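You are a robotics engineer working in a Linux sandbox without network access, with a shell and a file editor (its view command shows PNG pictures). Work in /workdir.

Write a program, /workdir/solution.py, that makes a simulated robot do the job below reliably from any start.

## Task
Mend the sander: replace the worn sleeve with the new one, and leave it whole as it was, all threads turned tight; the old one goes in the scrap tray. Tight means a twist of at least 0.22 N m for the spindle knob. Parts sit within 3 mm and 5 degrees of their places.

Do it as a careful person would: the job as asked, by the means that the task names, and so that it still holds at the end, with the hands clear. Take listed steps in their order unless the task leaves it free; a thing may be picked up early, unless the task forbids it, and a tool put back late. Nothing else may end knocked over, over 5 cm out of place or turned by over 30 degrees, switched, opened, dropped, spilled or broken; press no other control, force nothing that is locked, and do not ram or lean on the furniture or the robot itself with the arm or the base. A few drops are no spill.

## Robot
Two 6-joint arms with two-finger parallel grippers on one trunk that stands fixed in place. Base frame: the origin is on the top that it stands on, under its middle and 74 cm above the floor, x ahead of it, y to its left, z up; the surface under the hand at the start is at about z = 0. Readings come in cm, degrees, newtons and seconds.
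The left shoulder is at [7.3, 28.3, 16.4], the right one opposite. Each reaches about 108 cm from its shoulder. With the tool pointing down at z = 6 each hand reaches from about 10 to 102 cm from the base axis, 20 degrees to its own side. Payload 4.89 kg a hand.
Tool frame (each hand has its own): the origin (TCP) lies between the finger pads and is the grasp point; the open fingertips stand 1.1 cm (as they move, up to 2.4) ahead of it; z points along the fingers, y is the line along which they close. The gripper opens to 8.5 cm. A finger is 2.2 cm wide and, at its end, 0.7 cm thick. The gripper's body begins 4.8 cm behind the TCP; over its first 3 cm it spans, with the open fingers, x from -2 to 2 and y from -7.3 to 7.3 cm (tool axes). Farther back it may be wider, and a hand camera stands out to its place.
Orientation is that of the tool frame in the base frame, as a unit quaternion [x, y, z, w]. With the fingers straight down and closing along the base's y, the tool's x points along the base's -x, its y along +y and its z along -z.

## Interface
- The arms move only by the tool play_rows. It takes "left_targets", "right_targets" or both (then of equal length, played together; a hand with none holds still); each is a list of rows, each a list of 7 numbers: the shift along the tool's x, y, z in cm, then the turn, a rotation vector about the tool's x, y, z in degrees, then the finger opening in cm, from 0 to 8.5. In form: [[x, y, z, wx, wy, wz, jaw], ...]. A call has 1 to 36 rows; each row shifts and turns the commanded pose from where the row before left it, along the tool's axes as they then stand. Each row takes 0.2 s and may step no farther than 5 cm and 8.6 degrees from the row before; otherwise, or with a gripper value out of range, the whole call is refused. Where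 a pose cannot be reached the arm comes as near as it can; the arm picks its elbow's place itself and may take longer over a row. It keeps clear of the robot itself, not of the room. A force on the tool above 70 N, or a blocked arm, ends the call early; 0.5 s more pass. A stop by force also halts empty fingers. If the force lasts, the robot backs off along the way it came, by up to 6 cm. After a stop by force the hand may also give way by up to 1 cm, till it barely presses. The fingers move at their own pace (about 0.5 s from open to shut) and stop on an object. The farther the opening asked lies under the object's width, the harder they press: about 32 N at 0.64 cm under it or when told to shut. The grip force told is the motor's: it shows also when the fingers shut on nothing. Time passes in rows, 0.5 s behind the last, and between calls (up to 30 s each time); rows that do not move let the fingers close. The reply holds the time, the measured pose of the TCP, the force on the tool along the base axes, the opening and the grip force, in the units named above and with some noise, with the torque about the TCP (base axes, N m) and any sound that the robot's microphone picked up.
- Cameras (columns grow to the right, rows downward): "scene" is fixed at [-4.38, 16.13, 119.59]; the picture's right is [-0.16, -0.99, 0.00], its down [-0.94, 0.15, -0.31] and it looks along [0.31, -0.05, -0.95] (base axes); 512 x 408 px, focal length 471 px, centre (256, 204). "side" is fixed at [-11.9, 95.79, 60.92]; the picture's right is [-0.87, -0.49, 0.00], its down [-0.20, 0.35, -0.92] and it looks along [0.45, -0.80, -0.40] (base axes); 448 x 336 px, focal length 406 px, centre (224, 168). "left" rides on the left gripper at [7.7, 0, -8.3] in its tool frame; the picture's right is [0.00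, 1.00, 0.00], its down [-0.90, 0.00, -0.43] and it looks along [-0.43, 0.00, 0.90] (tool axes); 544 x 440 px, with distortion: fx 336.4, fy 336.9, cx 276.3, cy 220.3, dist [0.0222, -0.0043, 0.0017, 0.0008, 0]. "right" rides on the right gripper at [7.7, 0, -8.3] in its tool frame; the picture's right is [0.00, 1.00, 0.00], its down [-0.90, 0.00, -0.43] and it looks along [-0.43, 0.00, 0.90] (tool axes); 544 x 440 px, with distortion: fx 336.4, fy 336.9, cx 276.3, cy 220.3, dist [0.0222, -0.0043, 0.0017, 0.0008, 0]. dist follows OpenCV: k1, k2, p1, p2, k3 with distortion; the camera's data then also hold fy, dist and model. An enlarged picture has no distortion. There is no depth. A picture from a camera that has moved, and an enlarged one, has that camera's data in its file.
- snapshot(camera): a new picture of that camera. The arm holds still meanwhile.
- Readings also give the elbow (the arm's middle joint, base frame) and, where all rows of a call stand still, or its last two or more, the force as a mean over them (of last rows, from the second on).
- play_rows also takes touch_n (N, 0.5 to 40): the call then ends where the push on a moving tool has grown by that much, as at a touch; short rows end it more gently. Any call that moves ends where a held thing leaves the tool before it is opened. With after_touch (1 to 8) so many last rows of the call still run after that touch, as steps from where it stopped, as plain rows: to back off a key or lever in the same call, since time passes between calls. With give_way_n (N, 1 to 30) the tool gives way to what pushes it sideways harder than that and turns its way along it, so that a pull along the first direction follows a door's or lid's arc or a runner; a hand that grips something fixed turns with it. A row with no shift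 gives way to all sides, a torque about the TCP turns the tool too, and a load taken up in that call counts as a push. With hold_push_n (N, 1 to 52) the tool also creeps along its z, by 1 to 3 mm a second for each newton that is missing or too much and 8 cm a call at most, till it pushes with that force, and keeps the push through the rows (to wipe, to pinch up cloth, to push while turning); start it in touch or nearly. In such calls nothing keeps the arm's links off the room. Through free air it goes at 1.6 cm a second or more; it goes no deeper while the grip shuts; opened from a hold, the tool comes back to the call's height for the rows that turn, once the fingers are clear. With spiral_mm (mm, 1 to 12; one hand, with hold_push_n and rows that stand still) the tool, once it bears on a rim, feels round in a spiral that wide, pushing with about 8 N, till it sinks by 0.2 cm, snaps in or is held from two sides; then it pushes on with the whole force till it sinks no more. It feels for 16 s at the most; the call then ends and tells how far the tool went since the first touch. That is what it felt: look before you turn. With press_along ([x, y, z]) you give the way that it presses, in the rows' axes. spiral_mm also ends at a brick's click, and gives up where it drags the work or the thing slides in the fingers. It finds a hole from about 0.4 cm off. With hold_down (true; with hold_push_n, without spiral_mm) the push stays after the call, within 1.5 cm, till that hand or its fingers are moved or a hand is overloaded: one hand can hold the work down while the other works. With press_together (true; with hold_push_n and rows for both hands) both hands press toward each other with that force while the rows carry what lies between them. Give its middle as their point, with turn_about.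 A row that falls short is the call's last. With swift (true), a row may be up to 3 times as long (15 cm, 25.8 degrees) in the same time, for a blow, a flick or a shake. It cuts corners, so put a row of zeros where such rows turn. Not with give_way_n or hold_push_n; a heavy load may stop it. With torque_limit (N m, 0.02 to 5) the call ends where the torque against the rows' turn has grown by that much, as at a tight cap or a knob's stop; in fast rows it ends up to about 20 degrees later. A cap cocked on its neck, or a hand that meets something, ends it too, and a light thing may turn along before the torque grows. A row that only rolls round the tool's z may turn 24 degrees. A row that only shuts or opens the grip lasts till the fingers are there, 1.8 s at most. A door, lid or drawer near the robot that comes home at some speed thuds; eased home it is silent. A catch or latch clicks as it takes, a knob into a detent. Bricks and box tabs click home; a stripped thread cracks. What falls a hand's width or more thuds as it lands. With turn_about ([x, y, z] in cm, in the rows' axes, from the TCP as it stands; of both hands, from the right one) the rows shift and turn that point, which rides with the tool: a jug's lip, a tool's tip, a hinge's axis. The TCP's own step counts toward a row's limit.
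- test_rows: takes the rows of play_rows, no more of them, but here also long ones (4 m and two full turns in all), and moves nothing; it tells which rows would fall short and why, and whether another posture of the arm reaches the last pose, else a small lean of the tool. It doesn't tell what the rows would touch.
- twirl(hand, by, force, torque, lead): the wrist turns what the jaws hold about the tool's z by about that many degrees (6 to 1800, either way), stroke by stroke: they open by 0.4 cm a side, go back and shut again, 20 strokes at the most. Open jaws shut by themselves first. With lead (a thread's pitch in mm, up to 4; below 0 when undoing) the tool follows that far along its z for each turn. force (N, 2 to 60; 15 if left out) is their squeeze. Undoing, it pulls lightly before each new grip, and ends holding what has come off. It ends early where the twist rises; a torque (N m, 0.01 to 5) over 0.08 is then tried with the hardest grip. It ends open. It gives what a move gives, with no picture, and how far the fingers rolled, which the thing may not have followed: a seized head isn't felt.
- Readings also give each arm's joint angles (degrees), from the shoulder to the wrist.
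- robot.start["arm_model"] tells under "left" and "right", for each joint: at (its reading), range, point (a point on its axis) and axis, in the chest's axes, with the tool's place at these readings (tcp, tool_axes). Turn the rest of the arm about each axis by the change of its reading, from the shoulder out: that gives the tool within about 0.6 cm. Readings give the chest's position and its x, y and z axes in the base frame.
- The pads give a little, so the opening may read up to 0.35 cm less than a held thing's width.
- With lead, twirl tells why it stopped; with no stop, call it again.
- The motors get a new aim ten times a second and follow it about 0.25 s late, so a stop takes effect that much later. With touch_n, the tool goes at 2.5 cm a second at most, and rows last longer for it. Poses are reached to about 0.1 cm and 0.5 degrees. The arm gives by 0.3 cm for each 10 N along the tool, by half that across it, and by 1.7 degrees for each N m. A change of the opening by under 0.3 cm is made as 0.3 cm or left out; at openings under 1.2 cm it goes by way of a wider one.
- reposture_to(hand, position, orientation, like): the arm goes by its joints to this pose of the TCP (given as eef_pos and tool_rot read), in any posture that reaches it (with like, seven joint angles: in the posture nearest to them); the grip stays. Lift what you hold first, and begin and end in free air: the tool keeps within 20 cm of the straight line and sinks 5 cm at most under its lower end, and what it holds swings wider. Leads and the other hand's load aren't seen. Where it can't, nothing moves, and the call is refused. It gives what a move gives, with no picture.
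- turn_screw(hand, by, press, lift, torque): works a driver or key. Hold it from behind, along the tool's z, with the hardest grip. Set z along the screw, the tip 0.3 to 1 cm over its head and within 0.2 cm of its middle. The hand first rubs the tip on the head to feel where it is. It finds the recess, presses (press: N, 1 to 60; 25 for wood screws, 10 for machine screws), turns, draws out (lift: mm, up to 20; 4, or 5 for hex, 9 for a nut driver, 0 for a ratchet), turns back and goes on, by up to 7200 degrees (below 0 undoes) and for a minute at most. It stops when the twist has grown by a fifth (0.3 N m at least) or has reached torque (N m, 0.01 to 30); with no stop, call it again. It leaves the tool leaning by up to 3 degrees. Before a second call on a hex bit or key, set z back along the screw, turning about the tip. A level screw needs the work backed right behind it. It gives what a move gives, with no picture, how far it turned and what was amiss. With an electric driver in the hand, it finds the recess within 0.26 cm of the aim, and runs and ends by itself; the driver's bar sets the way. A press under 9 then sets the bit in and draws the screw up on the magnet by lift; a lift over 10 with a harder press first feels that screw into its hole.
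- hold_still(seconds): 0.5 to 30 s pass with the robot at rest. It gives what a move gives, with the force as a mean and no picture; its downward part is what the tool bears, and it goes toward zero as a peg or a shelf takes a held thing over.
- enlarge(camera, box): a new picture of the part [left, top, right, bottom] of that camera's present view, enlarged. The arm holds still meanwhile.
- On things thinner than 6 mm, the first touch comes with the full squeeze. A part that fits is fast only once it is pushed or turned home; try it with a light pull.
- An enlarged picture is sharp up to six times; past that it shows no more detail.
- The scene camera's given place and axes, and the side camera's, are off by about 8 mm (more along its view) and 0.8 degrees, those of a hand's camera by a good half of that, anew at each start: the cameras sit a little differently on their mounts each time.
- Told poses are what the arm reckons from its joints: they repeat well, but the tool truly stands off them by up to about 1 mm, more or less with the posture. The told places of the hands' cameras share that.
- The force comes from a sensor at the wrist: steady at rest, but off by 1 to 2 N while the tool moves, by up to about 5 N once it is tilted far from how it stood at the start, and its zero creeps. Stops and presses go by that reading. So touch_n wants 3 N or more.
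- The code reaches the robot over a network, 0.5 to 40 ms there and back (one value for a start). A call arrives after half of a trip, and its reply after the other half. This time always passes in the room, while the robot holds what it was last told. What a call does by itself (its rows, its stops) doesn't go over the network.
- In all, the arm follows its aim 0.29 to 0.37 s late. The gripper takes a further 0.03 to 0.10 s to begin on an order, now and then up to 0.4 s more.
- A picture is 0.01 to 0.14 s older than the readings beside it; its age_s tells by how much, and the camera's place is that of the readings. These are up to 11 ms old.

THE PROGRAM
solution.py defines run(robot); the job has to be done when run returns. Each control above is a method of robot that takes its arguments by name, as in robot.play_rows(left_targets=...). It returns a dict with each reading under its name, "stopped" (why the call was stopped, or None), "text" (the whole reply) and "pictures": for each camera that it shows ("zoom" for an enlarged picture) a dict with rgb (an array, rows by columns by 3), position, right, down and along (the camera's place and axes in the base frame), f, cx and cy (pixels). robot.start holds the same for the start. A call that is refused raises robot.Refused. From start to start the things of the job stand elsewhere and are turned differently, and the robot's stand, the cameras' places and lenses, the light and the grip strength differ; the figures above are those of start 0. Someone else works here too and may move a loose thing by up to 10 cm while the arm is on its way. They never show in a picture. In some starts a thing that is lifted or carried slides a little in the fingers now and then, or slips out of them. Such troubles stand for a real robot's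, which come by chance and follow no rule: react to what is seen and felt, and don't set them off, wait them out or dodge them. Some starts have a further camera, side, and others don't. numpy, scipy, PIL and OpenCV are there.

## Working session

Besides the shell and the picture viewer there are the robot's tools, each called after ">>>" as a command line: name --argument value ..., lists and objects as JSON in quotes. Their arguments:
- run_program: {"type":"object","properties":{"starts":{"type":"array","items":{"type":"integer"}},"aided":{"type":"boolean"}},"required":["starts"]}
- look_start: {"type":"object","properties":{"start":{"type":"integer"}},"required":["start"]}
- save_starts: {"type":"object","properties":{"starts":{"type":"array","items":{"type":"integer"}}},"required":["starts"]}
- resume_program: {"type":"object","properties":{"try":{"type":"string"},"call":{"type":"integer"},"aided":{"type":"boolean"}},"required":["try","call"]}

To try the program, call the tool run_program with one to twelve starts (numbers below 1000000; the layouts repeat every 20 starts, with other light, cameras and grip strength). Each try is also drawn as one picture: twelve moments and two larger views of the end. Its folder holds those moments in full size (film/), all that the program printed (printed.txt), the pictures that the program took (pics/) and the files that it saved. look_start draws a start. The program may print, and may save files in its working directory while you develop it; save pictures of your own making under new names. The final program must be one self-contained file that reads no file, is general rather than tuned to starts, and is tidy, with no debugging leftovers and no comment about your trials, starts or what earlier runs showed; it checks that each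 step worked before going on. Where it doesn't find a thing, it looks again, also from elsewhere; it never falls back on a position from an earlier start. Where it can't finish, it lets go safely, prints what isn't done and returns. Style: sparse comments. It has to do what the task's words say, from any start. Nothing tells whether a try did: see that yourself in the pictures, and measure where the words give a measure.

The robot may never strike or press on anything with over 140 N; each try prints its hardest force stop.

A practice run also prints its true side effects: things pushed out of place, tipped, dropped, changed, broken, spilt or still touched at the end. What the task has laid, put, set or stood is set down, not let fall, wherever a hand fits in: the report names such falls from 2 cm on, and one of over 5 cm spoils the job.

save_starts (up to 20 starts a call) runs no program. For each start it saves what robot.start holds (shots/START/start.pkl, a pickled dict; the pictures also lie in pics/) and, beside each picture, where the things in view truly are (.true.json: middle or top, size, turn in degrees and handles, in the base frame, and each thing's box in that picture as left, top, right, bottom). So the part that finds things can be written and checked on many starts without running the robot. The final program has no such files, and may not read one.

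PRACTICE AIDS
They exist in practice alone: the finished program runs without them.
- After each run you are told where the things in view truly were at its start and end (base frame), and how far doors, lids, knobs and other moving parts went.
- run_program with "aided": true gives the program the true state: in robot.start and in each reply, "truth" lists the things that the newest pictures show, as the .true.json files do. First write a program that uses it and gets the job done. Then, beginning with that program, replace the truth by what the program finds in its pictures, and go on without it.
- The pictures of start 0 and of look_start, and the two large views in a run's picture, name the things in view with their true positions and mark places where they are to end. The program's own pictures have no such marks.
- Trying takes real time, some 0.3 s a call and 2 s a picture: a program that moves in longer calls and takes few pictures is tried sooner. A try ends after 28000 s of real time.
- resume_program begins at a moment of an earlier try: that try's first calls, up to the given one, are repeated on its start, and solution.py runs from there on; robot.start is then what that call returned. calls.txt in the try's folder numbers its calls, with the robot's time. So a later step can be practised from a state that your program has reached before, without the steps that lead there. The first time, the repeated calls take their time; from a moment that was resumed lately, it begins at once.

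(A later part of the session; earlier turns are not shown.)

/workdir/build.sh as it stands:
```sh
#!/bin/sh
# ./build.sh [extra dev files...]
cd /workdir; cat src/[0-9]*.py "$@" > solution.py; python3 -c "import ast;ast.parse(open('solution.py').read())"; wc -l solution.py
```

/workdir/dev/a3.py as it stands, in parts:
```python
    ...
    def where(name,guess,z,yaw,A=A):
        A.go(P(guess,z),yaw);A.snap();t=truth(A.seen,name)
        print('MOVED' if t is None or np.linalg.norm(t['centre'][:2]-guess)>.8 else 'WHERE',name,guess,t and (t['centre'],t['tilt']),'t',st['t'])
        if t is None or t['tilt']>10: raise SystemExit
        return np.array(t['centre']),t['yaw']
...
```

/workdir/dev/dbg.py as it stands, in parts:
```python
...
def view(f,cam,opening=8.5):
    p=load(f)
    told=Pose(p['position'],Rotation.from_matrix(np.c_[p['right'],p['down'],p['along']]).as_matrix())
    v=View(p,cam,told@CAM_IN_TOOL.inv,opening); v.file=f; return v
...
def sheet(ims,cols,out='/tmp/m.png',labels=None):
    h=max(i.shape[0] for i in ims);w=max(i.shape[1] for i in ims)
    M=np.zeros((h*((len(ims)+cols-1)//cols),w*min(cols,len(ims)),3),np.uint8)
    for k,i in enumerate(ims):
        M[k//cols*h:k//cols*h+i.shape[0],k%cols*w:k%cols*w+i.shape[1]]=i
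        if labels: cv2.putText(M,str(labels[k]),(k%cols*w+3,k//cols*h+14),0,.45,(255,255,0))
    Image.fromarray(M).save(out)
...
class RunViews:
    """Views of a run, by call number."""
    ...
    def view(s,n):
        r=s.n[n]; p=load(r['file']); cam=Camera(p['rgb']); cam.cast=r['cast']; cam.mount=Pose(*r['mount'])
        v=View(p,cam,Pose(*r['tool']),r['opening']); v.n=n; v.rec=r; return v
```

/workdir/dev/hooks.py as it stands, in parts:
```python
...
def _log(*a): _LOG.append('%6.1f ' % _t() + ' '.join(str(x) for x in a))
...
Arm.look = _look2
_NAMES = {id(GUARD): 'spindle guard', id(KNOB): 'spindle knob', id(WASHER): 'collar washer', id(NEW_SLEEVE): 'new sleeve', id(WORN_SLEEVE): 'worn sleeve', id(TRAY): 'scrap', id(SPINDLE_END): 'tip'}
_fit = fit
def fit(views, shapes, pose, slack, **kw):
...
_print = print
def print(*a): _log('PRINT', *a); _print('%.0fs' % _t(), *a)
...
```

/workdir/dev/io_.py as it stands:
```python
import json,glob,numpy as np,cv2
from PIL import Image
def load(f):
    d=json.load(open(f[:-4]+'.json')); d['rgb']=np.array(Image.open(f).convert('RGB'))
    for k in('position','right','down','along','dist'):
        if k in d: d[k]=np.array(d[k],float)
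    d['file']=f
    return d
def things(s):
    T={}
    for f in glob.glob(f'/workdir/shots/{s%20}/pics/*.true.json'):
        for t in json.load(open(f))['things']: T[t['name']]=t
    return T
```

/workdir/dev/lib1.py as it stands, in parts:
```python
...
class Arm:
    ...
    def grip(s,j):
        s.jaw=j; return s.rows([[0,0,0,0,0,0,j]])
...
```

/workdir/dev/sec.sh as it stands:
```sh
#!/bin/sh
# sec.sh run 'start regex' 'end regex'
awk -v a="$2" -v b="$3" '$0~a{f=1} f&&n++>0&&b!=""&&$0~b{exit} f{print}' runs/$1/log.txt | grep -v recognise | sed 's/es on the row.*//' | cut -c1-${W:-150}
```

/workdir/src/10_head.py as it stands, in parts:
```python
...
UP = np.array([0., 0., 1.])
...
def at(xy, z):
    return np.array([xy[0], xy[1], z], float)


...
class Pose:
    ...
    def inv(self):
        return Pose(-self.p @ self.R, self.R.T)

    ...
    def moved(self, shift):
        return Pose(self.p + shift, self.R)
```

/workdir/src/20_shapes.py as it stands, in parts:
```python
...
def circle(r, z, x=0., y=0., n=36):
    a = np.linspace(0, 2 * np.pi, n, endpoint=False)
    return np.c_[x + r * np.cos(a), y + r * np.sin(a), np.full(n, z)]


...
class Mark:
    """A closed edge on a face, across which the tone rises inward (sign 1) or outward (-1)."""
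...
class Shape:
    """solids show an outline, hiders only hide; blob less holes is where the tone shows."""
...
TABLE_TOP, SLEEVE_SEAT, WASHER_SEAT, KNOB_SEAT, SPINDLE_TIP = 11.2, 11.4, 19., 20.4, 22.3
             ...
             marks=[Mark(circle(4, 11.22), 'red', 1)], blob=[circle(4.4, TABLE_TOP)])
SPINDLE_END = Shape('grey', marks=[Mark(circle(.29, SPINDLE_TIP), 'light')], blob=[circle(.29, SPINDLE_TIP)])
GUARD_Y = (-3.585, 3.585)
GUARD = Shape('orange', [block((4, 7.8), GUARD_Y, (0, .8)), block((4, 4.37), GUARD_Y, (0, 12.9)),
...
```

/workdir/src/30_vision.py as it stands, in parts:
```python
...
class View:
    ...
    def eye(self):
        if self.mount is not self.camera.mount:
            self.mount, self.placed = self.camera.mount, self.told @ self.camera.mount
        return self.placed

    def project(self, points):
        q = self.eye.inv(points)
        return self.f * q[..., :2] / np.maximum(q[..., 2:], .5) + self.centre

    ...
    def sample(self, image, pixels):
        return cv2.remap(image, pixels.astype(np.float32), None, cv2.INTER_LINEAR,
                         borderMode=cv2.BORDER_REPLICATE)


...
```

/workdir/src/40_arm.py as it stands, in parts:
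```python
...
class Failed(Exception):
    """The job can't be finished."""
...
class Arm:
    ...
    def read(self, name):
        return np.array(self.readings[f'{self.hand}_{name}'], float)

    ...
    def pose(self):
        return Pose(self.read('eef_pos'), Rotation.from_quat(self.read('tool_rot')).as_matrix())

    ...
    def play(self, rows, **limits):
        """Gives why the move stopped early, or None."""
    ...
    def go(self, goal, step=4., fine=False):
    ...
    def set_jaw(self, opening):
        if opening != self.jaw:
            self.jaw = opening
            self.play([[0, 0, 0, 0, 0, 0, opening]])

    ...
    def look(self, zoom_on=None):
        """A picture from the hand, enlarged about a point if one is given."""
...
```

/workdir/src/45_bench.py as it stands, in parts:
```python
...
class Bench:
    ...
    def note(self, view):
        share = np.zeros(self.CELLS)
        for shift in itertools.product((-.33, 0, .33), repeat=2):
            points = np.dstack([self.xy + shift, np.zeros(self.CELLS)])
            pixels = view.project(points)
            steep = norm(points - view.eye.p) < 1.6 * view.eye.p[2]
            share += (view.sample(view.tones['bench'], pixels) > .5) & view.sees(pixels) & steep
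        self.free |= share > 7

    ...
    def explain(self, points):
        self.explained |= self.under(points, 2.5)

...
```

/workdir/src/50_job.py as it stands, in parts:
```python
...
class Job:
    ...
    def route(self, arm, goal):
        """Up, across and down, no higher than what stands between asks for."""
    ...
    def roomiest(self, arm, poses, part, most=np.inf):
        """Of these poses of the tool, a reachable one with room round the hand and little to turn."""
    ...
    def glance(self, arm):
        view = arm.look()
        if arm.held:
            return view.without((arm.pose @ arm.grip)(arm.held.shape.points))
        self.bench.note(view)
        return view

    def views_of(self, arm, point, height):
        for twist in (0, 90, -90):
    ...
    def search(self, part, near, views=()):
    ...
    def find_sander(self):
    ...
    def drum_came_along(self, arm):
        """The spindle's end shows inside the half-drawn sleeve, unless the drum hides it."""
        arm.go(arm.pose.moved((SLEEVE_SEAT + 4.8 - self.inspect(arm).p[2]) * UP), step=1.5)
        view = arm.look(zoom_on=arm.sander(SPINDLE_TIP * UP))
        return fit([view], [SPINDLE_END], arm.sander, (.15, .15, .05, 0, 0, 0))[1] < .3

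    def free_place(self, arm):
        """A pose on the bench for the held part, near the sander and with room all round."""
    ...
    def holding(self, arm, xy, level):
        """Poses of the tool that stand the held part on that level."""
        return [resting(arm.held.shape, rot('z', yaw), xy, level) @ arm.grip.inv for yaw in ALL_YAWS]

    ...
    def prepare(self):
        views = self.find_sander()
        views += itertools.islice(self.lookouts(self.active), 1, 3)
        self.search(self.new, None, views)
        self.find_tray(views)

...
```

View /tmp/m.png

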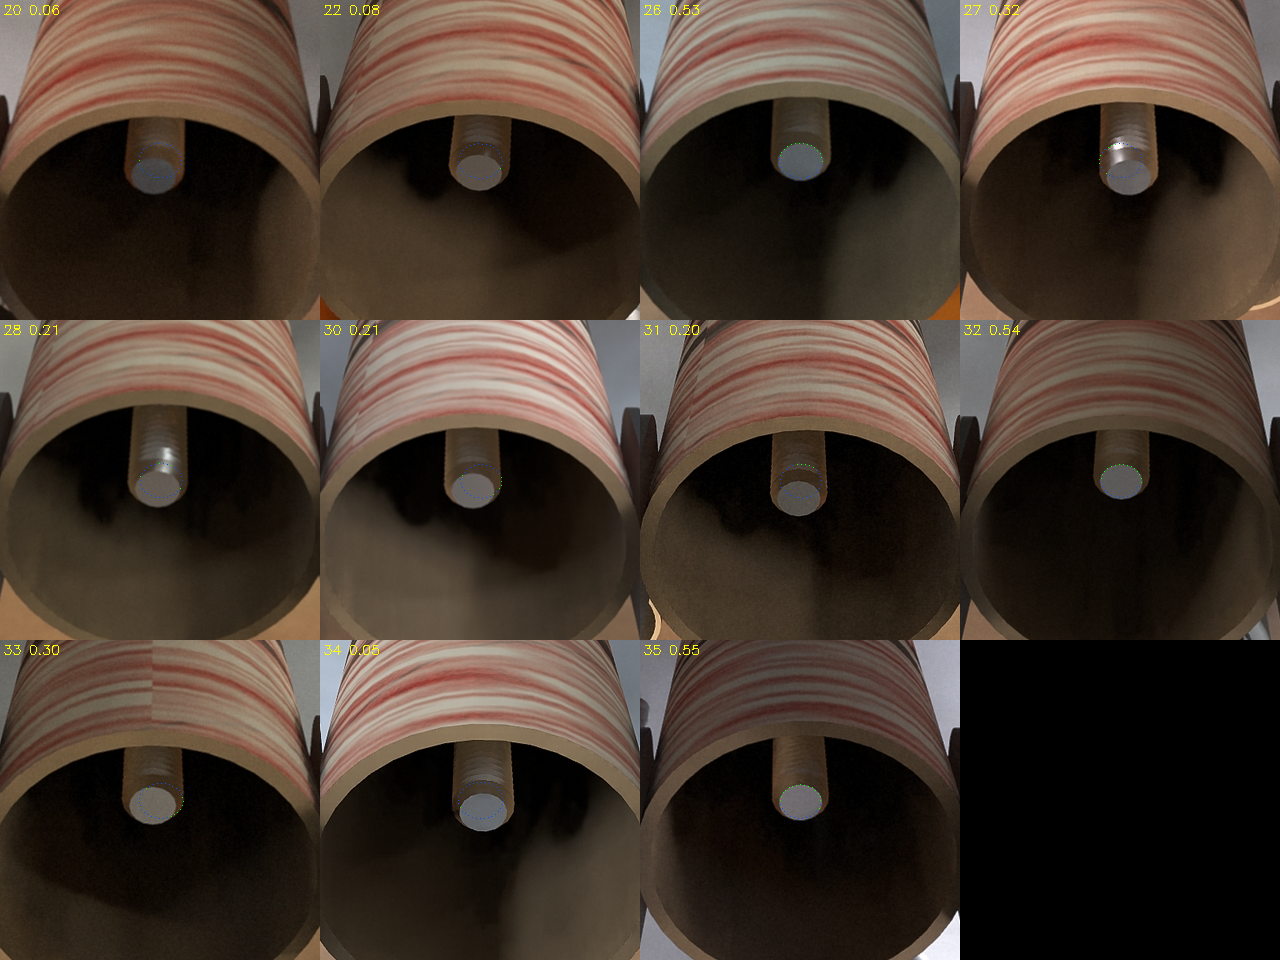

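```bash
cd /workdir; python3 - <<'E'
exec(open('/workdir/dev/dbg.py').read())
for s in (20,22,26,27,28,30,31,32,33,34,35):
    R=RunViews('015_start%d'%s)
    r=[r for r in R.recs if r['fits'] and r['fits'][0][0]=='tip'][0]
    v=R.view(r['n']); sander=Pose(*r['fits'][0][2])
    def level(r): return v.sample(v.tones['light'], v.project(sander(np.concatenate([circle(q,SPINDLE_TIP) for q in r])))[None])
    a=level([.1,.2,.3]); b=level([.8])
    # centre of the bright disc
    L=cv2.GaussianBlur(v.tones['light'],(0,0),2); c=v.project(sander(SPINDLE_TIP*UP)); 
    print(s,np.percentile(a,75)-np.median(b), c)
E
dev/sec.sh 015_start25 'PRINT washer' '' | awk '/fit inspect/{if($5==v||$6==v)next; v=($5~/^v/)?$5:$6} {print}' | head -40; grep -B12 'PRINT washer' runs/015_start25/log.txt | cut -c1-190;  grep -B14 'PRINT washer' runs/015_start33/log.txt | cut -c1-150
```

```text
20 1.7136397 [263.562 227.314]
22 1.9204125 [272.437 226.836]
26 2.2752018 [276.33  226.769]
27 1.8115892 [261.723 221.354]
28 2.0420406 [269.848 225.674]
30 2.1873488 [277.208 225.355]
31 1.9374647 [273.632 226.743]
32 1.986176 [267.707 212.637]
33 2.226855 [270.443 223.703]
34 2.1452808 [266.163 228.037]
35 2.418964 [264.266 219.59 ]
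 209.4 PRINT washer: it slipped out of the fingers; trying again
 209.4 > recover washer 
 210.9    #178 r n1  p[47.15, -26.87, 26.76] F[-0.3, 0.2, 0.7] M-0.010 op8.5 g0.0  
 212.1    #179 r n2  p[47.14, -26.87, 32.73] F[-0.3, 0.2, 0.4] M-0.010 op8.5 g0.0  
 212.1 > search washer 
 213.3    #181 r n2  p[47.13, -26.85, 38.04] F[-0.8, -0.2, 0.2] M-0.010 op8.5 g0.1  
 215.6    #182 r n8  p[45.6, -31.69, 37.97] F[-0.3, 0.7, 0.3] M-0.010 op8.5 g0.0  
 219.1    #185 r n12  p[51.78, -28.45, 38.0] F[-0.8, 0.2, 0.4] M0.000 op8.5 g0.1  
 224.7    #188 r n23  p[42.25, -25.34, 37.94] F[-0.1, 0.3, 0.1] M0.000 op8.5 g0.1  
 226.2    #191 r n3  p[42.19, -25.34, 48.03] F[0.2, 0.0, -0.4] M0.010 op8.5 g0.1  
 228.4    #192 r n7  p[29.96, -2.04, 47.96] F[-0.5, -0.1, -0.1] M-0.010 op8.5 g0.0  
 230.8    #195 r n7  p[33.86, -27.98, 47.95] F[-0.6, 0.1, 0.3] M-0.030 op8.5 g0.1  
 230.8 > take right washer [ 44.47 -26.78   2.9 ] y150.0 t180.0
 232.2    #198 r n1  p[33.88, -27.98, 47.94] F[-0.4, 0.1, 0.3] M-0.020 op4.2 g0.0  
 236.8    #200 r n19  p[44.5, -26.84, 47.97] F[-0.9, 0.0, -0.2] M-0.010 op4.2 g0.1  
 239.8    #201 r n11  p[44.58, -26.71, 7.89] F[-0.5, 0.4, 0.6] M0.010 op4.2 g0.2  
 239.8   fit confirm collar washer v202 sup 0.16 [ 44.42 -26.73   0.  ] y-0.0 t0.1 d [-0.06  0.06 -0.  ] 
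 239.8 < take False
 239.8 > search washer 
 242.3    #204 r n8  p[44.49, -26.66, 37.95] F[-0.1, 0.3, -0.8] M-0.020 op4.2 g0.0  
 245.0    #205 r n10  p[43.05, -31.52, 38.02] F[-0.2, 0.2, 0.8] M0.000 op4.2 g0.0  
 245.0 > take right washer [ 44.11 -26.42   2.9 ] y150.0 t180.0
 248.1    #209 r n10  p[44.11, -26.46, 38.04] F[-0.4, -0.5, 0.4] M-0.010 op4.2 g0.3  
 250.5    #210 r n8  p[44.07, -26.4, 7.89] F[0.0, 0.5, 0.1] M0.010 op4.2 g0.0  
 250.5   fit confirm collar washer v211 sup 0.18 [ 44.12 -26.24   0.01] y0.0 t0.1 d [0.01 0.18 0.  ] 
 250.5 < take False
 250.5 > search washer 
 253.0    #213 r n8  p[44.06, -26.59, 37.93] F[-0.6, 0.1, -0.4] M-0.030 op4.2 g0.1  
 255.7    #214 r n10  p[42.72, -31.18, 38.07] F[-0.2, 0.3, 0.1] M-0.030 op4.2 g0.1  
 259.1    #217 r n12  p[48.87, -27.88, 38.08] F[-0.7, 0.0, -0.2] M-0.020 op4.2 g0.0  
 264.6    #220 r n23  p[39.33, -24.97, 38.02] F[0.3, 0.2, 0.4] M-0.020 op4.2 g0.1  
 264.6 > take right washer [ 44.26 -26.8    2.9 ] y150.0 t180.0
 269.9    #224 r n21  p[44.3, -26.74, 37.98] F[-0.5, 0.4, -0.2] M-0.010 op4.2 g0.1  
 272.3    #225 r n8  p[44.21, -26.65, 7.92] F[-0.4, 0.4, 0.9] M0.000 op4.2 g0.1  
 272.3   fit confirm collar washer v226 sup 0.20 [ 44.52 -26.83  -0.  ] y0.3 t0.1 d [ 0.25 -0.03 -0.01] 
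 272.3 < take False
 272.3 > search washer 
 274.8    #228 r n8  p[44.2, -26.74, 37.98] F[-0.2, 0.4, -0.4] M-0.020 op4.2 g0.1  
 277.6    #229 r n10  p[42.83, -31.55, 37.98] F[-0.2, 0.5, 0.6] M-0.020 op4.2 g0.1  
 281.0    #232 r n12  p[49.07, -28.23, 37.95] F[-0.3, -0.1, -0.1] M-0.010 op4.2 g0.1  
 203.5    #169 r n1  p[28.35, -9.0, 21.88] F[-0.2, 0.2, 0.6] M0.000 op2.42 g38.8  
 203.5   fit inspect collar washer v170 sup 0.64 [28.24 -9.05 19.02] y0.0 t0.2 d [-0.09 -0.1   0.02] ERR [ 0.04 -0.05  0.02] tilt 0
 203.5 < take True
 203.5 > draw_off right
 205.3    #171 r n5 {'touch_n': 12} p[28.32, -8.97, 24.37] F[-0.2, 0.2, -0.3] M-0.030 op2.42 g38.9  
 205.3   fit inspect collar washer v172 sup 0.74 [28.21 -9.06 21.5 ] y0.0 t0.2 d [ 0.   -0.04 -0.02] ERR [ 0.01 -0.06 -0.  ] tilt 0
 206.6    #173 r n2  p[28.31, -9.01, 26.56] F[0.0, 0.4, -0.1] M-0.020 op2.42 g39.3  
 206.6   fit inspect collar washer v174 sup 0.79 [28.19 -9.06 23.73] y0.1 t0.2 d [-0.01  0.04  0.04] ERR [-0.01 -0.06  0.03] tilt 0
 206.6 > free_place right
 206.6 < free_place [ 47. -27.   0.] y0.0 t0.0
 206.6 > set_down right [ 47. -27.   0.] y0.0 t0.0
 209.4    #177 r n9  p[47.15, -26.85, 26.79] F[0.1, 0.2, 0.3] M-0.010 op0.0 g24.6 e tool; the commanded pose is now the measured one ['heard: thud']
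 209.4 PRINT washer: it slipped out of the fingers; trying again
 207.8   fit inspect collar washer v184 sup 0.78 [28.13  5.98 21.59] y0.1 t0.4 d [-0.02  0.    0.02] ERR [-0.07  0.08 -0.01] tilt 0
 208.9    #185 r n2  p[28.13, 5.99, 26.54] F[0.7, -0.1, -1.1] M-0.030 op2.39 g37.7  
 208.9   fit inspect collar washer v186 sup 0.76 [28.13  5.97 23.68] y0.1 t0.4 d [-0.   -0.01 -0.02] ERR [-0.07  0.07 -0.02] tilt 0
 208.9 > free_place right
 208.9 < free_place [ 49. -13.   0.] y-75.0 t0.0
 208.9 > set_down right [ 49. -13.   0.] y-75.0 t0.0
 211.8    #189 r n10  p[49.07, -12.96, 26.77] F[1.2, -0.2, -0.7] M-0.020 op2.39 g37.6  
 213.9    #190 r n7  p[48.96, -13.05, 5.82] F[1.2, -1.1, -0.3] M-0.010 op2.39 g37.7  
 213.9   fit inspect collar washer v191 sup 0.75 [ 48.84 -13.09   2.94] y-75.2 t0.3 d [-0.07 -0.04 -0.02] ERR [-0.05  0.01  0.04] tilt 0
 215.0    #192 r n2  p[49.13, -12.94, 4.08] F[0.7, -0.3, -0.6] M0.000 op2.39 g38.2  
 216.3    #193 r n6 {'touch_n': 3.5} p[49.19, -12.94, 3.61] F[0.5, 0.0, 0.3] M-0.010 op2.39 g37.5 es on the row's line, as far along as the tool got 
 217.4    #194 r n5 {'touch_n': 3.5} p[49.18, -12.94, 3.61] F[0.3, 0.1, 1.2] M-0.020 op2.39 g37.7 es on the row's line, as far along as the tool got 
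 217.4   fit inspect collar washer v195 sup 0.77 [ 49.05 -12.97   0.75] y-75.1 t1.0 d [-0.03 -0.01  0.02] ERR [-0.04  0.04  0.05] tilt 1
 218.3    #196 r n1  p[49.13, -12.94, 6.61] F[-0.1, -0.5, -1.3] M-0.020 op2.39 g37.7  
 218.3 PRINT washer: it does not stand on the surface; trying again
```

```bash
cd /workdir; python3 - <<'E'
exec(open('/workdir/dev/dbg.py').read())
ims=[];lab=[]
R=RunViews('015_start25')
for n in (183,202,211):
    v=R.view(n); ims.append(np.clip(v.rgb,0,255).astype(np.uint8)); lab.append(n)
R=RunViews('015_start33')
for n in (191,195):
    v=R.view(n); ims.append(np.clip(v.rgb,0,255).astype(np.uint8)); lab.append(n)
m=R.d['maps'][2]; im=cv2.applyColorMap(np.clip(np.where(m>0,60+m*7,0),0,255).astype(np.uint8),cv2.COLORMAP_JET)[::-1,::-1,::-1]
ims.append(cv2.resize(im,None,fx=3,fy=3,interpolation=cv2.INTER_NEAREST)); lab.append('map')
sheet(ims,3,labels=lab)
E
```

```text
(no output)
```

View /tmp/m.png

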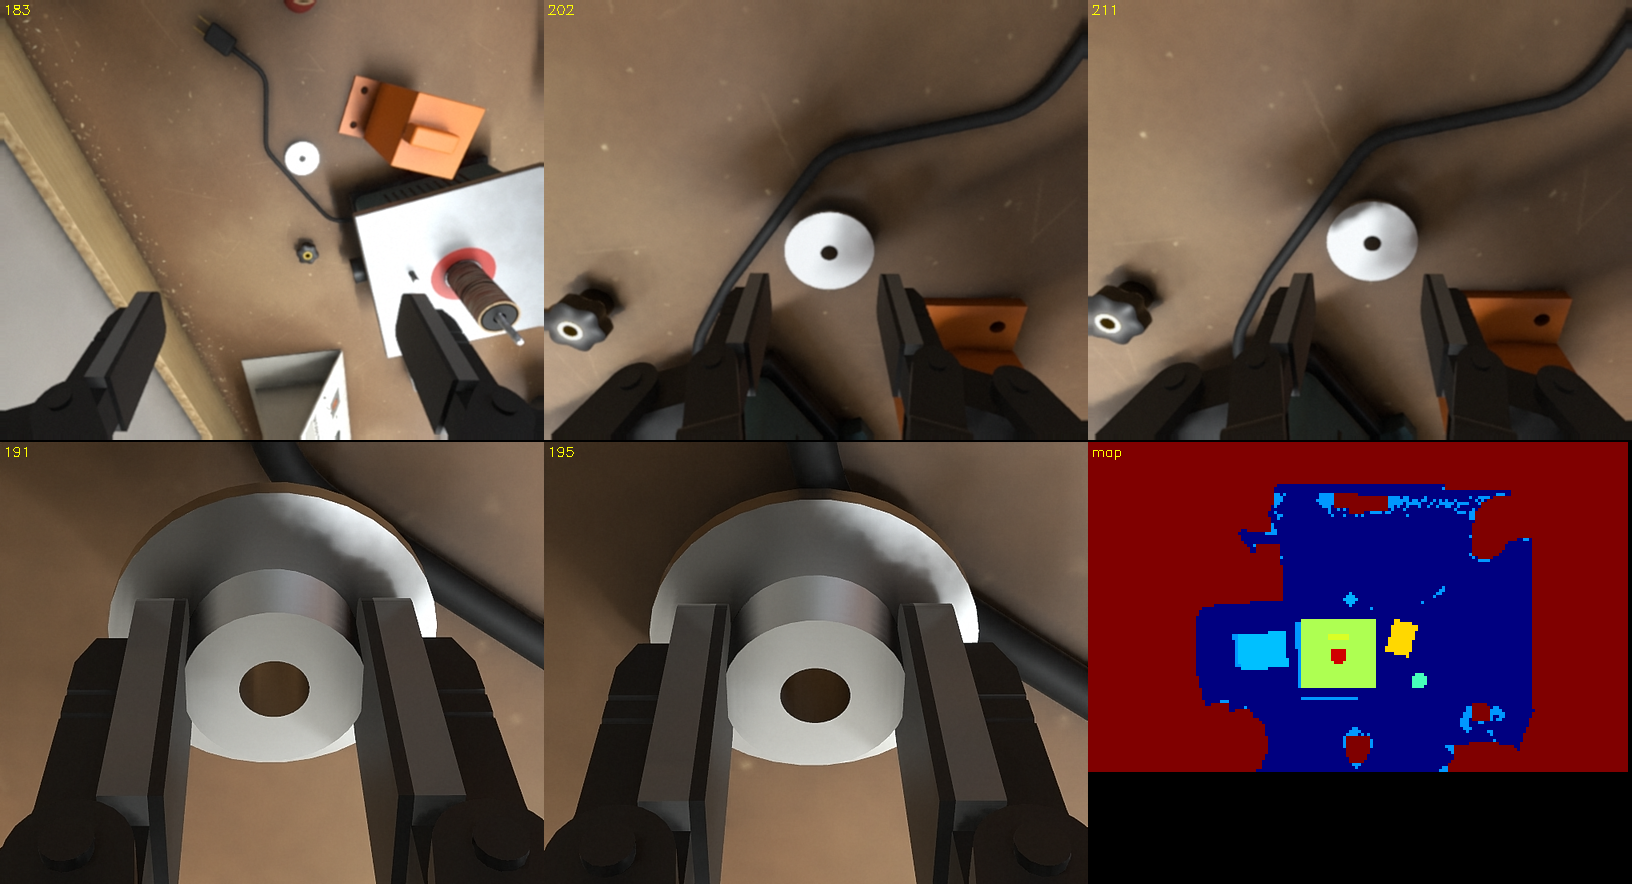

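```bash
cd /workdir; python3 - <<'E'
p='src/20_shapes.py'; s=open(p).read()
s=s.replace("SPINDLE_END = Shape('grey', marks=[Mark(circle(.29, SPINDLE_TIP), 'light')], blob=[circle(.29, SPINDLE_TIP)])\n","")
open(p,'w').write(s)
p='src/50_job.py'; s=open(p).read()
s=s.replace("""        return fit([view], [SPINDLE_END], arm.sander, (.15, .15, .05, 0, 0, 0))[1] < .3
""","""        end, around = (view.sample(view.tones['light'], view.project(arm.sander(circle(r, SPINDLE_TIP)))[None])
                       for r in (.2, .8))
        return np.percentile(end, 75) - np.median(around) < .5
""")
s=s.replace("""        self.bench.note(view)
        return view

    def views_of""","""        if arm.sander:
            self.bench.note(view)
        return view

    def views_of""")
s=s.replace("""        views = self.find_sander()
        views +=""","""        views = self.find_sander()
        self.bench.note(views[0])
        views +=""")
open(p,'w').write(s)
p='src/45_bench.py'; s=open(p).read()
s=s.replace("np.dstack([self.xy + shift, np.zeros(self.CELLS)])","np.dstack([self.xy + shift, np.full(self.CELLS, .35)])")
open(p,'w').write(s)
p='dev/hooks.py'; s=open(p).read()
s=s.replace(", id(SPINDLE_END): 'tip'","")
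open(p,'w').write(s)
E
cat > dev/x_drop.py <<'E'

# ======== experiment: let every part fall and photograph it
_rng = None
def _fall(job, arm, goal):
    part = arm.held
    up, across, _ = job.route(arm, goal)
    arm.go(up)
    rows = arm.rows(up, across, 3) + arm.rows(across, goal, 3)
    k = int(_rng.integers(max(2, len(rows) // 5), len(rows) - 1))
    rows = rows[:k + 1]
    for r in rows[-2:]: r[6] = part.width + 1
    arm.held = arm.grip = None; arm.jaw = part.width + 1
    try: arm.play(rows)
    except Dropped: pass
    _log('DROP', part.name, 'at', arm.pose.p)
    near = arm.pose.p
    arm.set_jaw(8.5); arm.go(arm.pose.moved(6 * UP)); part.pose = None
    name = _NAMES[id(part.shape)]
    for v in job.views_of(arm, at(near, job.bench.level(near) + 4), 34):
        t = _T.get(name)
        if t: arm.look(np.array(t['centre']))
    t = t or _T.get(name)
    _print(part.name, 'from', near.round(), '->', t and (t['centre'], t['tilt']))
    if t:
        c = np.array(t['centre'])
        for v in job.views_of(arm, c, 14): arm.look(c)
        part.pose = Pose(c - part.shape.middle); part.seated = False
        job.bench.explain(part.pose(part.shape.points))
def _aside(job, arm): _fall(job, arm, job.free_place(arm).moved(3 * UP) @ arm.grip.inv)
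def _scrap(job, arm): _fall(job, arm, job.roomiest(arm, job.holding(arm, job.bench.tray.p[:2], 3), job.worn))
def _refit(job, arm):
    _fall(job, arm, job.roomiest(arm, job.holding(arm, arm.sander.p[:2] + [0, -5], 24), job.new)); raise Failed('end of experiment')
Job.lay_aside, Job.scrap, Job.refit = _aside, _scrap, _refit
_run2 = run
def run(robot):
    global _rng
    _rng = np.random.default_rng(int(abs(robot.start['right_eef_pos'][0] * 100)))
    _run2(robot)
E
./build.sh dev/hooks.py dev/x_drop.py
```

```text
1278 solution.py
```

>>> run_program --starts '[1,3,4,9,26,27,28,31,32,35]' --aided true

```text
start 1: the program ran to its end; ended at 356 s after 361 calls; force stops 0; side effects: sp worn was dropped, not set down; picture: runs/016_start1/film.png
truly, at the start (base frame, cm): new sleeve middle [38.7, -21.4, 3.8], turned -102.0 degrees; collar washer middle [28.2, -4.0, 19.7], turned -90.0 degrees; spindle guard middle [30.9, -4.0, 19.0], turned -90.0 degrees; worn sleeve middle [28.2, -4.0, 15.2], turned -90.0 degrees; scrap top [30.2, 21.0, 0.4], turned -87.0 degrees; leaflet middle [52.5, 33.8, 13.3], turned -97.0 degrees; scrap tray middle [30.2, 21.0, 1.5], turned -87.0 degrees
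truly, at the end (base frame, cm): rubber drum middle [28.2, -4.0, 15.2], turned -89.0 degrees; new sleeve middle [30.9, -12.9, 15.0], turned -102.0 degrees; collar washer middle [32.6, -2.1, 12.2], turned -70.0 degrees; spindle guard middle [48.8, -19.4, 3.4], turned 122.0 degrees; worn sleeve middle [3.1, 28.3, 2.1], turned -23.0 degrees; scrap top [30.2, 21.0, 0.4], turned -87.0 degrees; leaflet middle [52.5, 33.8, 13.3], turned -97.0 degrees
guard from [48. -7. 23.] -> ([48.8, -19.4, 3.4], 103)
knob from [42. -4. 27.] -> ([69.5, 18.1, 1.5], 62)
washer from [35. -4. 27.] -> ([32.6, -2.1, 12.2], 162)
worn sleeve from [30. 13. 32.] -> ([3.1, 28.3, 2.1], 90)
new sleeve from [28. -9. 32.] -> ([30.9, -12.9, 15.0], 0)
352s Not done: fit the new sleeve and what follows (end of experiment).

start 3: the program ran to its end; ended at 362 s after 359 calls; force stops 0; side effects: sp worn was dropped, not set down; picture: runs/016_start3/film.png
truly, at the start (base frame, cm): new sleeve middle [40.6, -38.6, 3.8], turned -49.0 degrees; collar washer middle [33.2, -4.0, 19.7], turned -90.0 degrees; spindle guard middle [35.9, -4.0, 19.0], turned -90.0 degrees; spindle knob middle [33.2, -4.0, 21.6], turned -90.0 degrees; worn sleeve middle [33.2, -4.0, 15.2], turned -90.0 degrees; scrap top [35.2, 21.0, 0.4], turned -87.0 degrees; scrap tray middle [35.2, 21.0, 1.5], turned -87.0 degrees
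truly, at the end (base frame, cm): rubber drum middle [33.2, -4.0, 15.2], turned -90.0 degrees; new sleeve middle [45.3, -43.5, 2.2], turned -156.0 degrees; collar washer middle [60.4, -19.1, 0.7], turned -101.0 degrees; spindle guard middle [40.8, -27.3, 3.4], turned -144.0 degrees; spindle knob middle [52.8, -5.9, 1.5], turned 37.0 degrees; worn sleeve middle [35.6, 21.2, 4.2], turned -60.0 degrees; scrap top [35.2, 21.0, 0.4], turned -87.0 degrees
guard from [ 34. -22.  30.] -> ([40.8, -27.3, 3.4], 103)
knob from [52. -7. 15.] -> ([52.8, -5.9, 1.5], 62)
washer from [ 60. -19.  15.] -> ([60.4, -19.1, 0.7], 0)
worn sleeve from [35. 21. 17.] -> ([35.6, 21.2, 4.2], 0)
359s Not done: fit the new sleeve and what follows (the new sleeve has fallen over).

start 4: the program ran to its end; ended at 418 s after 394 calls; force stops 0; side effects: sp worn was dropped, not set down; picture: runs/016_start4/film.png
truly, at the start (base frame, cm): new sleeve middle [42.9, -13.5, 3.8], turned 4.0 degrees; collar washer middle [33.2, 11.0, 19.7], turned -90.0 degrees; spindle guard middle [35.9, 11.0, 19.0], turned -90.0 degrees; spindle knob middle [33.2, 11.0, 21.6], turned -90.0 degrees; worn sleeve middle [33.2, 11.0, 15.2], turned -90.0 degrees; scrap top [35.2, 36.0, 0.4], turned -87.0 degrees; leaflet middle [64.4, 37.5, 13.3], turned -94.0 degrees
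truly, at the end (base frame, cm): rubber drum middle [33.2, 11.0, 15.2], turned -90.0 degrees; new sleeve middle [46.1, -7.9, 2.2], turned -179.0 degrees; collar washer middle [52.5, 9.1, 0.7], turned 135.0 degrees; spindle guard middle [19.0, -9.4, 3.4], turned 40.0 degrees; spindle knob middle [33.7, 2.8, 12.4], turned 22.0 degrees; worn sleeve middle [35.0, 36.0, 4.2], turned -49.0 degrees; scrap top [35.2, 36.0, 0.4], turned -87.0 degrees
guard from [35. -3. 38.] -> ([19.0, -9.4, 3.4], 103)
knob from [34.  0. 27.] -> ([33.7, 2.8, 12.4], 0)
washer from [47.  5. 26.] -> ([52.5, 9.1, 0.7], 180)
worn sleeve from [35. 36. 17.] -> ([35.0, 36.0, 4.2], 0)
new sleeve from [34.  3. 32.] -> ([46.1, -7.9, 2.2], 90)
412s Not done: fit the new sleeve and what follows (end of experiment).

start 9: the program ran to its end; ended at 385 s after 370 calls; force stops 0; side effects: sp worn was dropped, not set down; picture: runs/016_start9/film.png
truly, at the start (base frame, cm): new sleeve middle [14.5, -22.1, 3.8], turned 126.0 degrees; collar washer middle [23.2, -4.0, 19.7], turned -90.0 degrees; spindle guard middle [25.9, -4.0, 19.0], turned -90.0 degrees; spindle knob middle [23.2, -4.0, 21.6], turned -90.0 degrees; worn sleeve middle [23.2, -4.0, 15.2], turned -90.0 degrees; scrap top [25.2, 21.0, 0.4], turned -87.0 degrees; leaflet middle [46.4, 27.5, 13.3], turned -92.0 degrees; wood stain tin middle [58.7, -53.0, 5.9], turned -54.0 degrees
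truly, at the end (base frame, cm): rubber drum middle [23.2, -4.0, 15.2], turned -90.0 degrees; new sleeve middle [9.9, -20.3, 2.1], turned 107.0 degrees; collar washer middle [32.0, -34.0, 0.7], turned 33.0 degrees; spindle guard middle [18.8, -30.6, 3.6], turned -51.0 degrees; spindle knob middle [47.5, -11.4, 1.6], turned -52.0 degrees; worn sleeve middle [26.6, 25.8, 3.8], turned -94.0 degrees; scrap top [25.2, 21.0, 0.4], turned -87.0 degrees; leaflet middle [46.4, 27.5, 13.3], turned -92.0 degrees
guard from [ 29. -24.  22.] -> ([18.8, -30.6, 3.6], 90)
knob from [39. -7. 27.] -> ([47.5, -11.4, 1.6], 90)
washer from [ 27. -12.  27.] -> ([32.0, -34.0, 0.7], 0)
worn sleeve from [25. 21. 26.] -> ([26.6, 25.8, 3.8], 69)
new sleeve from [ 19. -15.  32.] -> ([9.9, -20.3, 2.1], 90)
380s Not done: fit the new sleeve and what follows (end of experiment).

start 26: the program ran to its end; ended at 391 s after 372 calls; force stops 0; side effects: sp worn was dropped, not set down; picture: runs/016_start26/film.png
truly, at the start (base frame, cm): new sleeve middle [43.3, -22.9, 3.8], turned -113.0 degrees; collar washer middle [33.2, -4.0, 19.7], turned -90.0 degrees; spindle guard middle [35.9, -4.0, 19.0], turned -90.0 degrees; spindle knob middle [33.2, -4.0, 21.6], turned -90.0 degrees; worn sleeve middle [33.2, -4.0, 15.2], turned -90.0 degrees; scrap top [35.2, 21.0, 0.4], turned -87.0 degrees
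truly, at the end (base frame, cm): rubber drum middle [33.2, -4.0, 15.2], turned -90.0 degrees; new sleeve middle [38.9, -21.4, 2.2], turned -180.0 degrees; collar washer middle [31.1, -12.3, 11.9], turned -36.0 degrees; spindle guard middle [56.1, -56.2, 3.6], turned 77.0 degrees; worn sleeve middle [35.4, 21.6, 4.2], turned -66.0 degrees; scrap top [35.2, 21.0, 0.4], turned -87.0 degrees
guard from [ 36. -15.  40.] -> ([56.1, -56.2, 3.6], 90)
knob from [ 28. -23.  15.] -> ([-1.4, -29.0, 1.2], 180)
washer from [ 30. -15.  27.] -> ([31.1, -12.3, 11.9], 0)
worn sleeve from [35. 21. 17.] -> ([35.4, 21.6, 4.2], 0)
new sleeve from [ 37. -14.  32.] -> ([38.9, -21.4, 2.2], 90)
387s Not done: fit the new sleeve and what follows (end of experiment).

start 27: the program ran to its end; ended at 387 s after 372 calls; force stops 0; side effects: sp worn was dropped, not set down; picture: runs/016_start27/film.png
truly, at the start (base frame, cm): new sleeve middle [28.6, -15.9, 3.8], turned 172.0 degrees; collar washer middle [33.2, 1.0, 19.7], turned -90.0 degrees; spindle guard middle [35.9, 1.0, 19.0], turned -90.0 degrees; spindle knob middle [33.2, 1.0, 21.6], turned -90.0 degrees; worn sleeve middle [33.2, 1.0, 15.2], turned -90.0 degrees; scrap top [35.2, 26.0, 0.4], turned -87.0 degrees; leaflet middle [62.1, 36.8, 13.3], turned -75.0 degrees; scrap tray middle [35.2, 26.0, 1.5], turned -87.0 degrees
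truly, at the end (base frame, cm): rubber drum middle [33.2, 1.0, 15.2], turned -90.0 degrees; new sleeve middle [29.7, -12.4, 3.8], turned 170.0 degrees; collar washer middle [43.4, -10.1, 11.9], turned -106.0 degrees; spindle guard middle [40.9, -35.1, 3.4], turned -151.0 degrees; spindle knob middle [37.7, -2.8, 12.7], turned 170.0 degrees; worn sleeve middle [34.4, 8.8, 15.0], turned -73.0 degrees; scrap top [35.2, 26.0, 0.4], turned -87.0 degrees
guard from [ 42. -20.  30.] -> ([40.9, -35.1, 3.4], 103)
knob from [39. -9. 27.] -> ([37.7, -2.8, 12.7], 62)
washer from [ 40. -14.  27.] -> ([43.4, -10.1, 11.9], 180)
worn sleeve from [34. 15. 31.] -> ([34.4, 8.8, 15.0], 0)
new sleeve from [31. -9. 32.] -> ([29.7, -12.4, 3.8], 0)
382s Not done: fit the new sleeve and what follows (end of experiment).

start 28: the program ran to its end; ended at 402 s after 368 calls; force stops 0; side effects: sp worn was dropped, not set down; picture: runs/016_start28/film.png
truly, at the start (base frame, cm): new sleeve middle [29.9, -18.4, 3.8], turned -45.0 degrees; collar washer middle [23.2, 1.0, 19.7], turned -90.0 degrees; spindle guard middle [25.9, 1.0, 19.0], turned -90.0 degrees; spindle knob middle [23.2, 1.0, 21.6], turned -90.0 degrees; worn sleeve middle [23.2, 1.0, 15.2], turned -90.0 degrees; scrap top [25.2, 26.0, 0.4], turned -87.0 degrees; leaflet middle [51.2, 30.4, 13.3], turned -80.0 degrees
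truly, at the end (base frame, cm): rubber drum middle [23.2, 1.0, 15.2], turned -90.0 degrees; new sleeve middle [25.5, -21.3, 2.2], turned -29.0 degrees; collar washer middle [46.8, -20.1, 0.7], turned -99.0 degrees; spindle guard middle [37.7, 9.8, 3.6], turned 114.0 degrees; spindle knob middle [42.9, -4.8, 1.5], turned -17.0 degrees; worn sleeve middle [25.6, 26.0, 4.2], turned -45.0 degrees; scrap top [25.2, 26.0, 0.4], turned -87.0 degrees; leaflet middle [51.3, 30.4, 13.3], turned -80.0 degrees
guard from [43. -3. 22.] -> ([37.7, 9.8, 3.6], 90)
knob from [39. -4. 27.] -> ([42.9, -4.8, 1.5], 62)
washer from [ 45. -20.  12.] -> ([46.8, -20.1, 0.7], 180)
worn sleeve from [26. 26. 16.] -> ([25.6, 26.0, 4.2], 0)
new sleeve from [ 27. -11.  32.] -> ([25.5, -21.3, 2.2], 90)
398s Not done: fit the new sleeve and what follows (end of experiment).

start 31: the program ran to its end; ended at 384 s after 362 calls; force stops 0; side effects: sp worn was dropped, not set down; picture: runs/016_start31/film.png
truly, at the start (base frame, cm): new sleeve middle [30.1, -21.1, 3.8], turned -37.0 degrees; collar washer middle [23.2, -4.0, 19.7], turned -90.0 degrees; spindle guard middle [25.9, -4.0, 19.0], turned -90.0 degrees; spindle knob middle [23.2, -4.0, 21.6], turned -90.0 degrees; worn sleeve middle [23.2, -4.0, 15.2], turned -90.0 degrees; scrap top [25.2, 21.0, 0.4], turned -87.0 degrees
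truly, at the end (base frame, cm): rubber drum middle [23.2, -4.0, 15.2], turned -89.0 degrees; new sleeve middle [26.2, -32.0, 2.2], turned 178.0 degrees; collar washer middle [26.5, -5.8, 12.4], turned 5.0 degrees; spindle guard middle [49.0, -4.3, 7.8], turned -38.0 degrees; spindle knob middle [44.8, -25.8, 1.5], turned -142.0 degrees; worn sleeve middle [25.2, 18.3, 2.6], turned -58.0 degrees; scrap top [25.2, 21.0, 0.4], turned -87.0 degrees; leaflet middle [45.9, 28.2, 13.3], turned -92.0 degrees
guard from [42. -5. 22.] -> ([49.0, -4.3, 7.8], 0)
knob from [ 40. -16.  27.] -> ([44.8, -25.8, 1.5], 62)
washer from [ 27. -15.  27.] -> ([26.5, -5.9, 12.5], 139)
worn sleeve from [25. 21. 32.] -> ([25.2, 18.3, 2.6], 90)
new sleeve from [ 26. -14.  32.] -> ([26.2, -32.0, 2.2], 90)
380s Not done: fit the new sleeve and what follows (end of experiment).

start 32: the program ran to its end; ended at 404 s after 381 calls; force stops 0; side effects: sp worn was dropped, not set down; picture: runs/016_start32/film.png
truly, at the start (base frame, cm): new sleeve middle [17.7, -19.1, 3.8], turned -76.0 degrees; collar washer middle [23.2, 1.0, 19.7], turned -90.0 degrees; spindle guard middle [25.9, 1.0, 19.0], turned -90.0 degrees; spindle knob middle [23.2, 1.0, 21.6], turned -90.0 degrees; worn sleeve middle [23.2, 1.0, 15.2], turned -90.0 degrees; scrap top [25.2, 26.0, 0.4], turned -87.0 degrees; leaflet middle [47.6, 35.9, 13.3], turned -81.0 degrees
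truly, at the end (base frame, cm): rubber drum middle [23.2, 1.0, 15.2], turned -90.0 degrees; new sleeve middle [14.4, -18.3, 2.2], turned -22.0 degrees; collar washer middle [36.8, -3.7, 0.7], turned 77.0 degrees; spindle guard middle [33.4, -17.7, 7.8], turned -117.0 degrees; spindle knob middle [55.2, 0.0, 1.5], turned 179.0 degrees; worn sleeve middle [24.1, 29.7, 3.9], turned 11.0 degrees; scrap top [25.2, 26.0, 0.4], turned -87.0 degrees; leaflet middle [47.6, 35.9, 13.3], turned -81.0 degrees
guard from [ 33. -20.  28.] -> ([33.4, -17.6, 7.8], 0)
knob from [37. -2. 27.] -> ([55.2, 0.0, 1.5], 62)
washer from [38. -4. 27.] -> ([36.8, -3.7, 0.7], 0)
worn sleeve from [24. 18. 32.] -> ([24.1, 29.7, 3.9], 113)
new sleeve from [22. -7. 32.] -> ([14.4, -18.3, 2.2], 90)
399s Not done: fit the new sleeve and what follows (end of experiment).

start 35: the program ran to its end; ended at 388 s after 374 calls; force stops 0; side effects: sp worn was dropped, not set down; picture: runs/016_start35/film.png
truly, at the start (base frame, cm): new sleeve middle [27.2, -11.9, 3.8], turned 53.0 degrees; collar washer middle [23.2, 6.0, 19.7], turned -90.0 degrees; spindle guard middle [25.9, 6.0, 19.0], turned -90.0 degrees; spindle knob middle [23.2, 6.0, 21.6], turned -90.0 degrees; worn sleeve middle [23.2, 6.0, 15.2], turned -90.0 degrees; scrap top [25.2, 31.0, 0.4], turned -87.0 degrees; leaflet middle [44.1, 43.1, 13.3], turned -85.0 degrees
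truly, at the end (base frame, cm): rubber drum middle [23.2, 6.0, 15.2], turned -90.0 degrees; new sleeve middle [25.6, -3.6, 15.0], turned 76.0 degrees; collar washer middle [42.6, 0.3, 0.7], turned -101.0 degrees; spindle guard middle [45.4, 17.4, 3.8], turned -85.0 degrees; spindle knob middle [34.1, 2.6, 12.8], turned 3.0 degrees; worn sleeve middle [24.0, 16.3, 15.0], turned -73.0 degrees; scrap top [25.2, 31.0, 0.4], turned -87.0 degrees; leaflet middle [44.1, 43.1, 13.3], turned -85.0 degrees
guard from [42.  4. 25.] -> ([45.4, 17.4, 3.8], 89)
knob from [37.  4. 27.] -> ([34.1, 2.6, 12.8], 90)
washer from [45. -2. 27.] -> ([42.6, 0.3, 0.7], 0)
worn sleeve from [24. 23. 31.] -> ([24.0, 16.3, 15.0], 0)
new sleeve from [23.  1. 32.] -> ([25.6, -3.6, 15.0], 0)
383s Not done: fit the new sleeve and what follows (end of experiment).
```

```bash
cd /workdir; cat >> dev/dbg.py <<'E'
import re
def drops(run):
    """[(part name, truth name, [view numbers])] after each DROP line"""
    R=RunViews(run); L=open(f'/workdir/runs/{run}/log.txt').read().split('\n'); out=[]; last=0; cur=None
    TN={'guard':'spindle guard','knob':'spindle knob','washer':'collar washer'}
    for l in L:
        m=re.search(r'#(\d+)',l)
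        if m: last=int(m.group(1))
        m=re.search(r'DROP (.*) at',l)
        if m: cur=[m.group(1),TN.get(m.group(1),m.group(1)),last,9999]; out.append(cur)
        if cur and cur[3]==9999 and re.search(r'> (take|study)|PRINT',l): cur[3]=last+3
    return R,[(a,b,[r['n'] for r in R.recs if lo<r['n']<=hi and 'file' in r]) for a,b,lo,hi in out]
def crop(v,c,size,out=260):
    u=v.project(np.array(c,float)); r=size*v.f/v.eye.inv(np.array(c,float))[2]/2
    M=np.array([[out/2/r,0,out/2-u[0]*out/2/r],[0,out/2/r,out/2-u[1]*out/2/r]])
    return lambda im: cv2.warpAffine(im,M,(out,out),flags=cv2.INTER_CUBIC)
def u8(v): return np.clip(v.rgb,0,255).astype(np.uint8)
RUNS16=['016_start%d'%s for s in (1,3,4,9,26,27,28,31,32,35)]
E
python3 - <<'E'
exec(open('/workdir/dev/dbg.py').read())
ims=[];lab=[]
for run in RUNS16:
    R,D=drops(run)
    for a,b,ns in D:
        if a!='knob': continue
        z=[n for n in ns if R.n[n]['zoom'] and b in R.n[n]['truth']]
        for n in z[-3:][:2]+z[:1]:
            v=R.view(n); t=v.rec['truth'][b]
            ims.append(crop(v,t['centre'],6,220)(u8(v))); lab.append('%s %d t%d'%(run[9:],n,t['tilt']))
sheet(ims,6,labels=lab); print(t)
E
```

```text
{'name': 'spindle knob', 'centre': [34.1, 2.6, 12.8], 'size': [3.4, 3.4, 2.4], 'yaw': 3.0, 'tilt': 90, 'foot_top_z': [10.8, 14.9]}
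```

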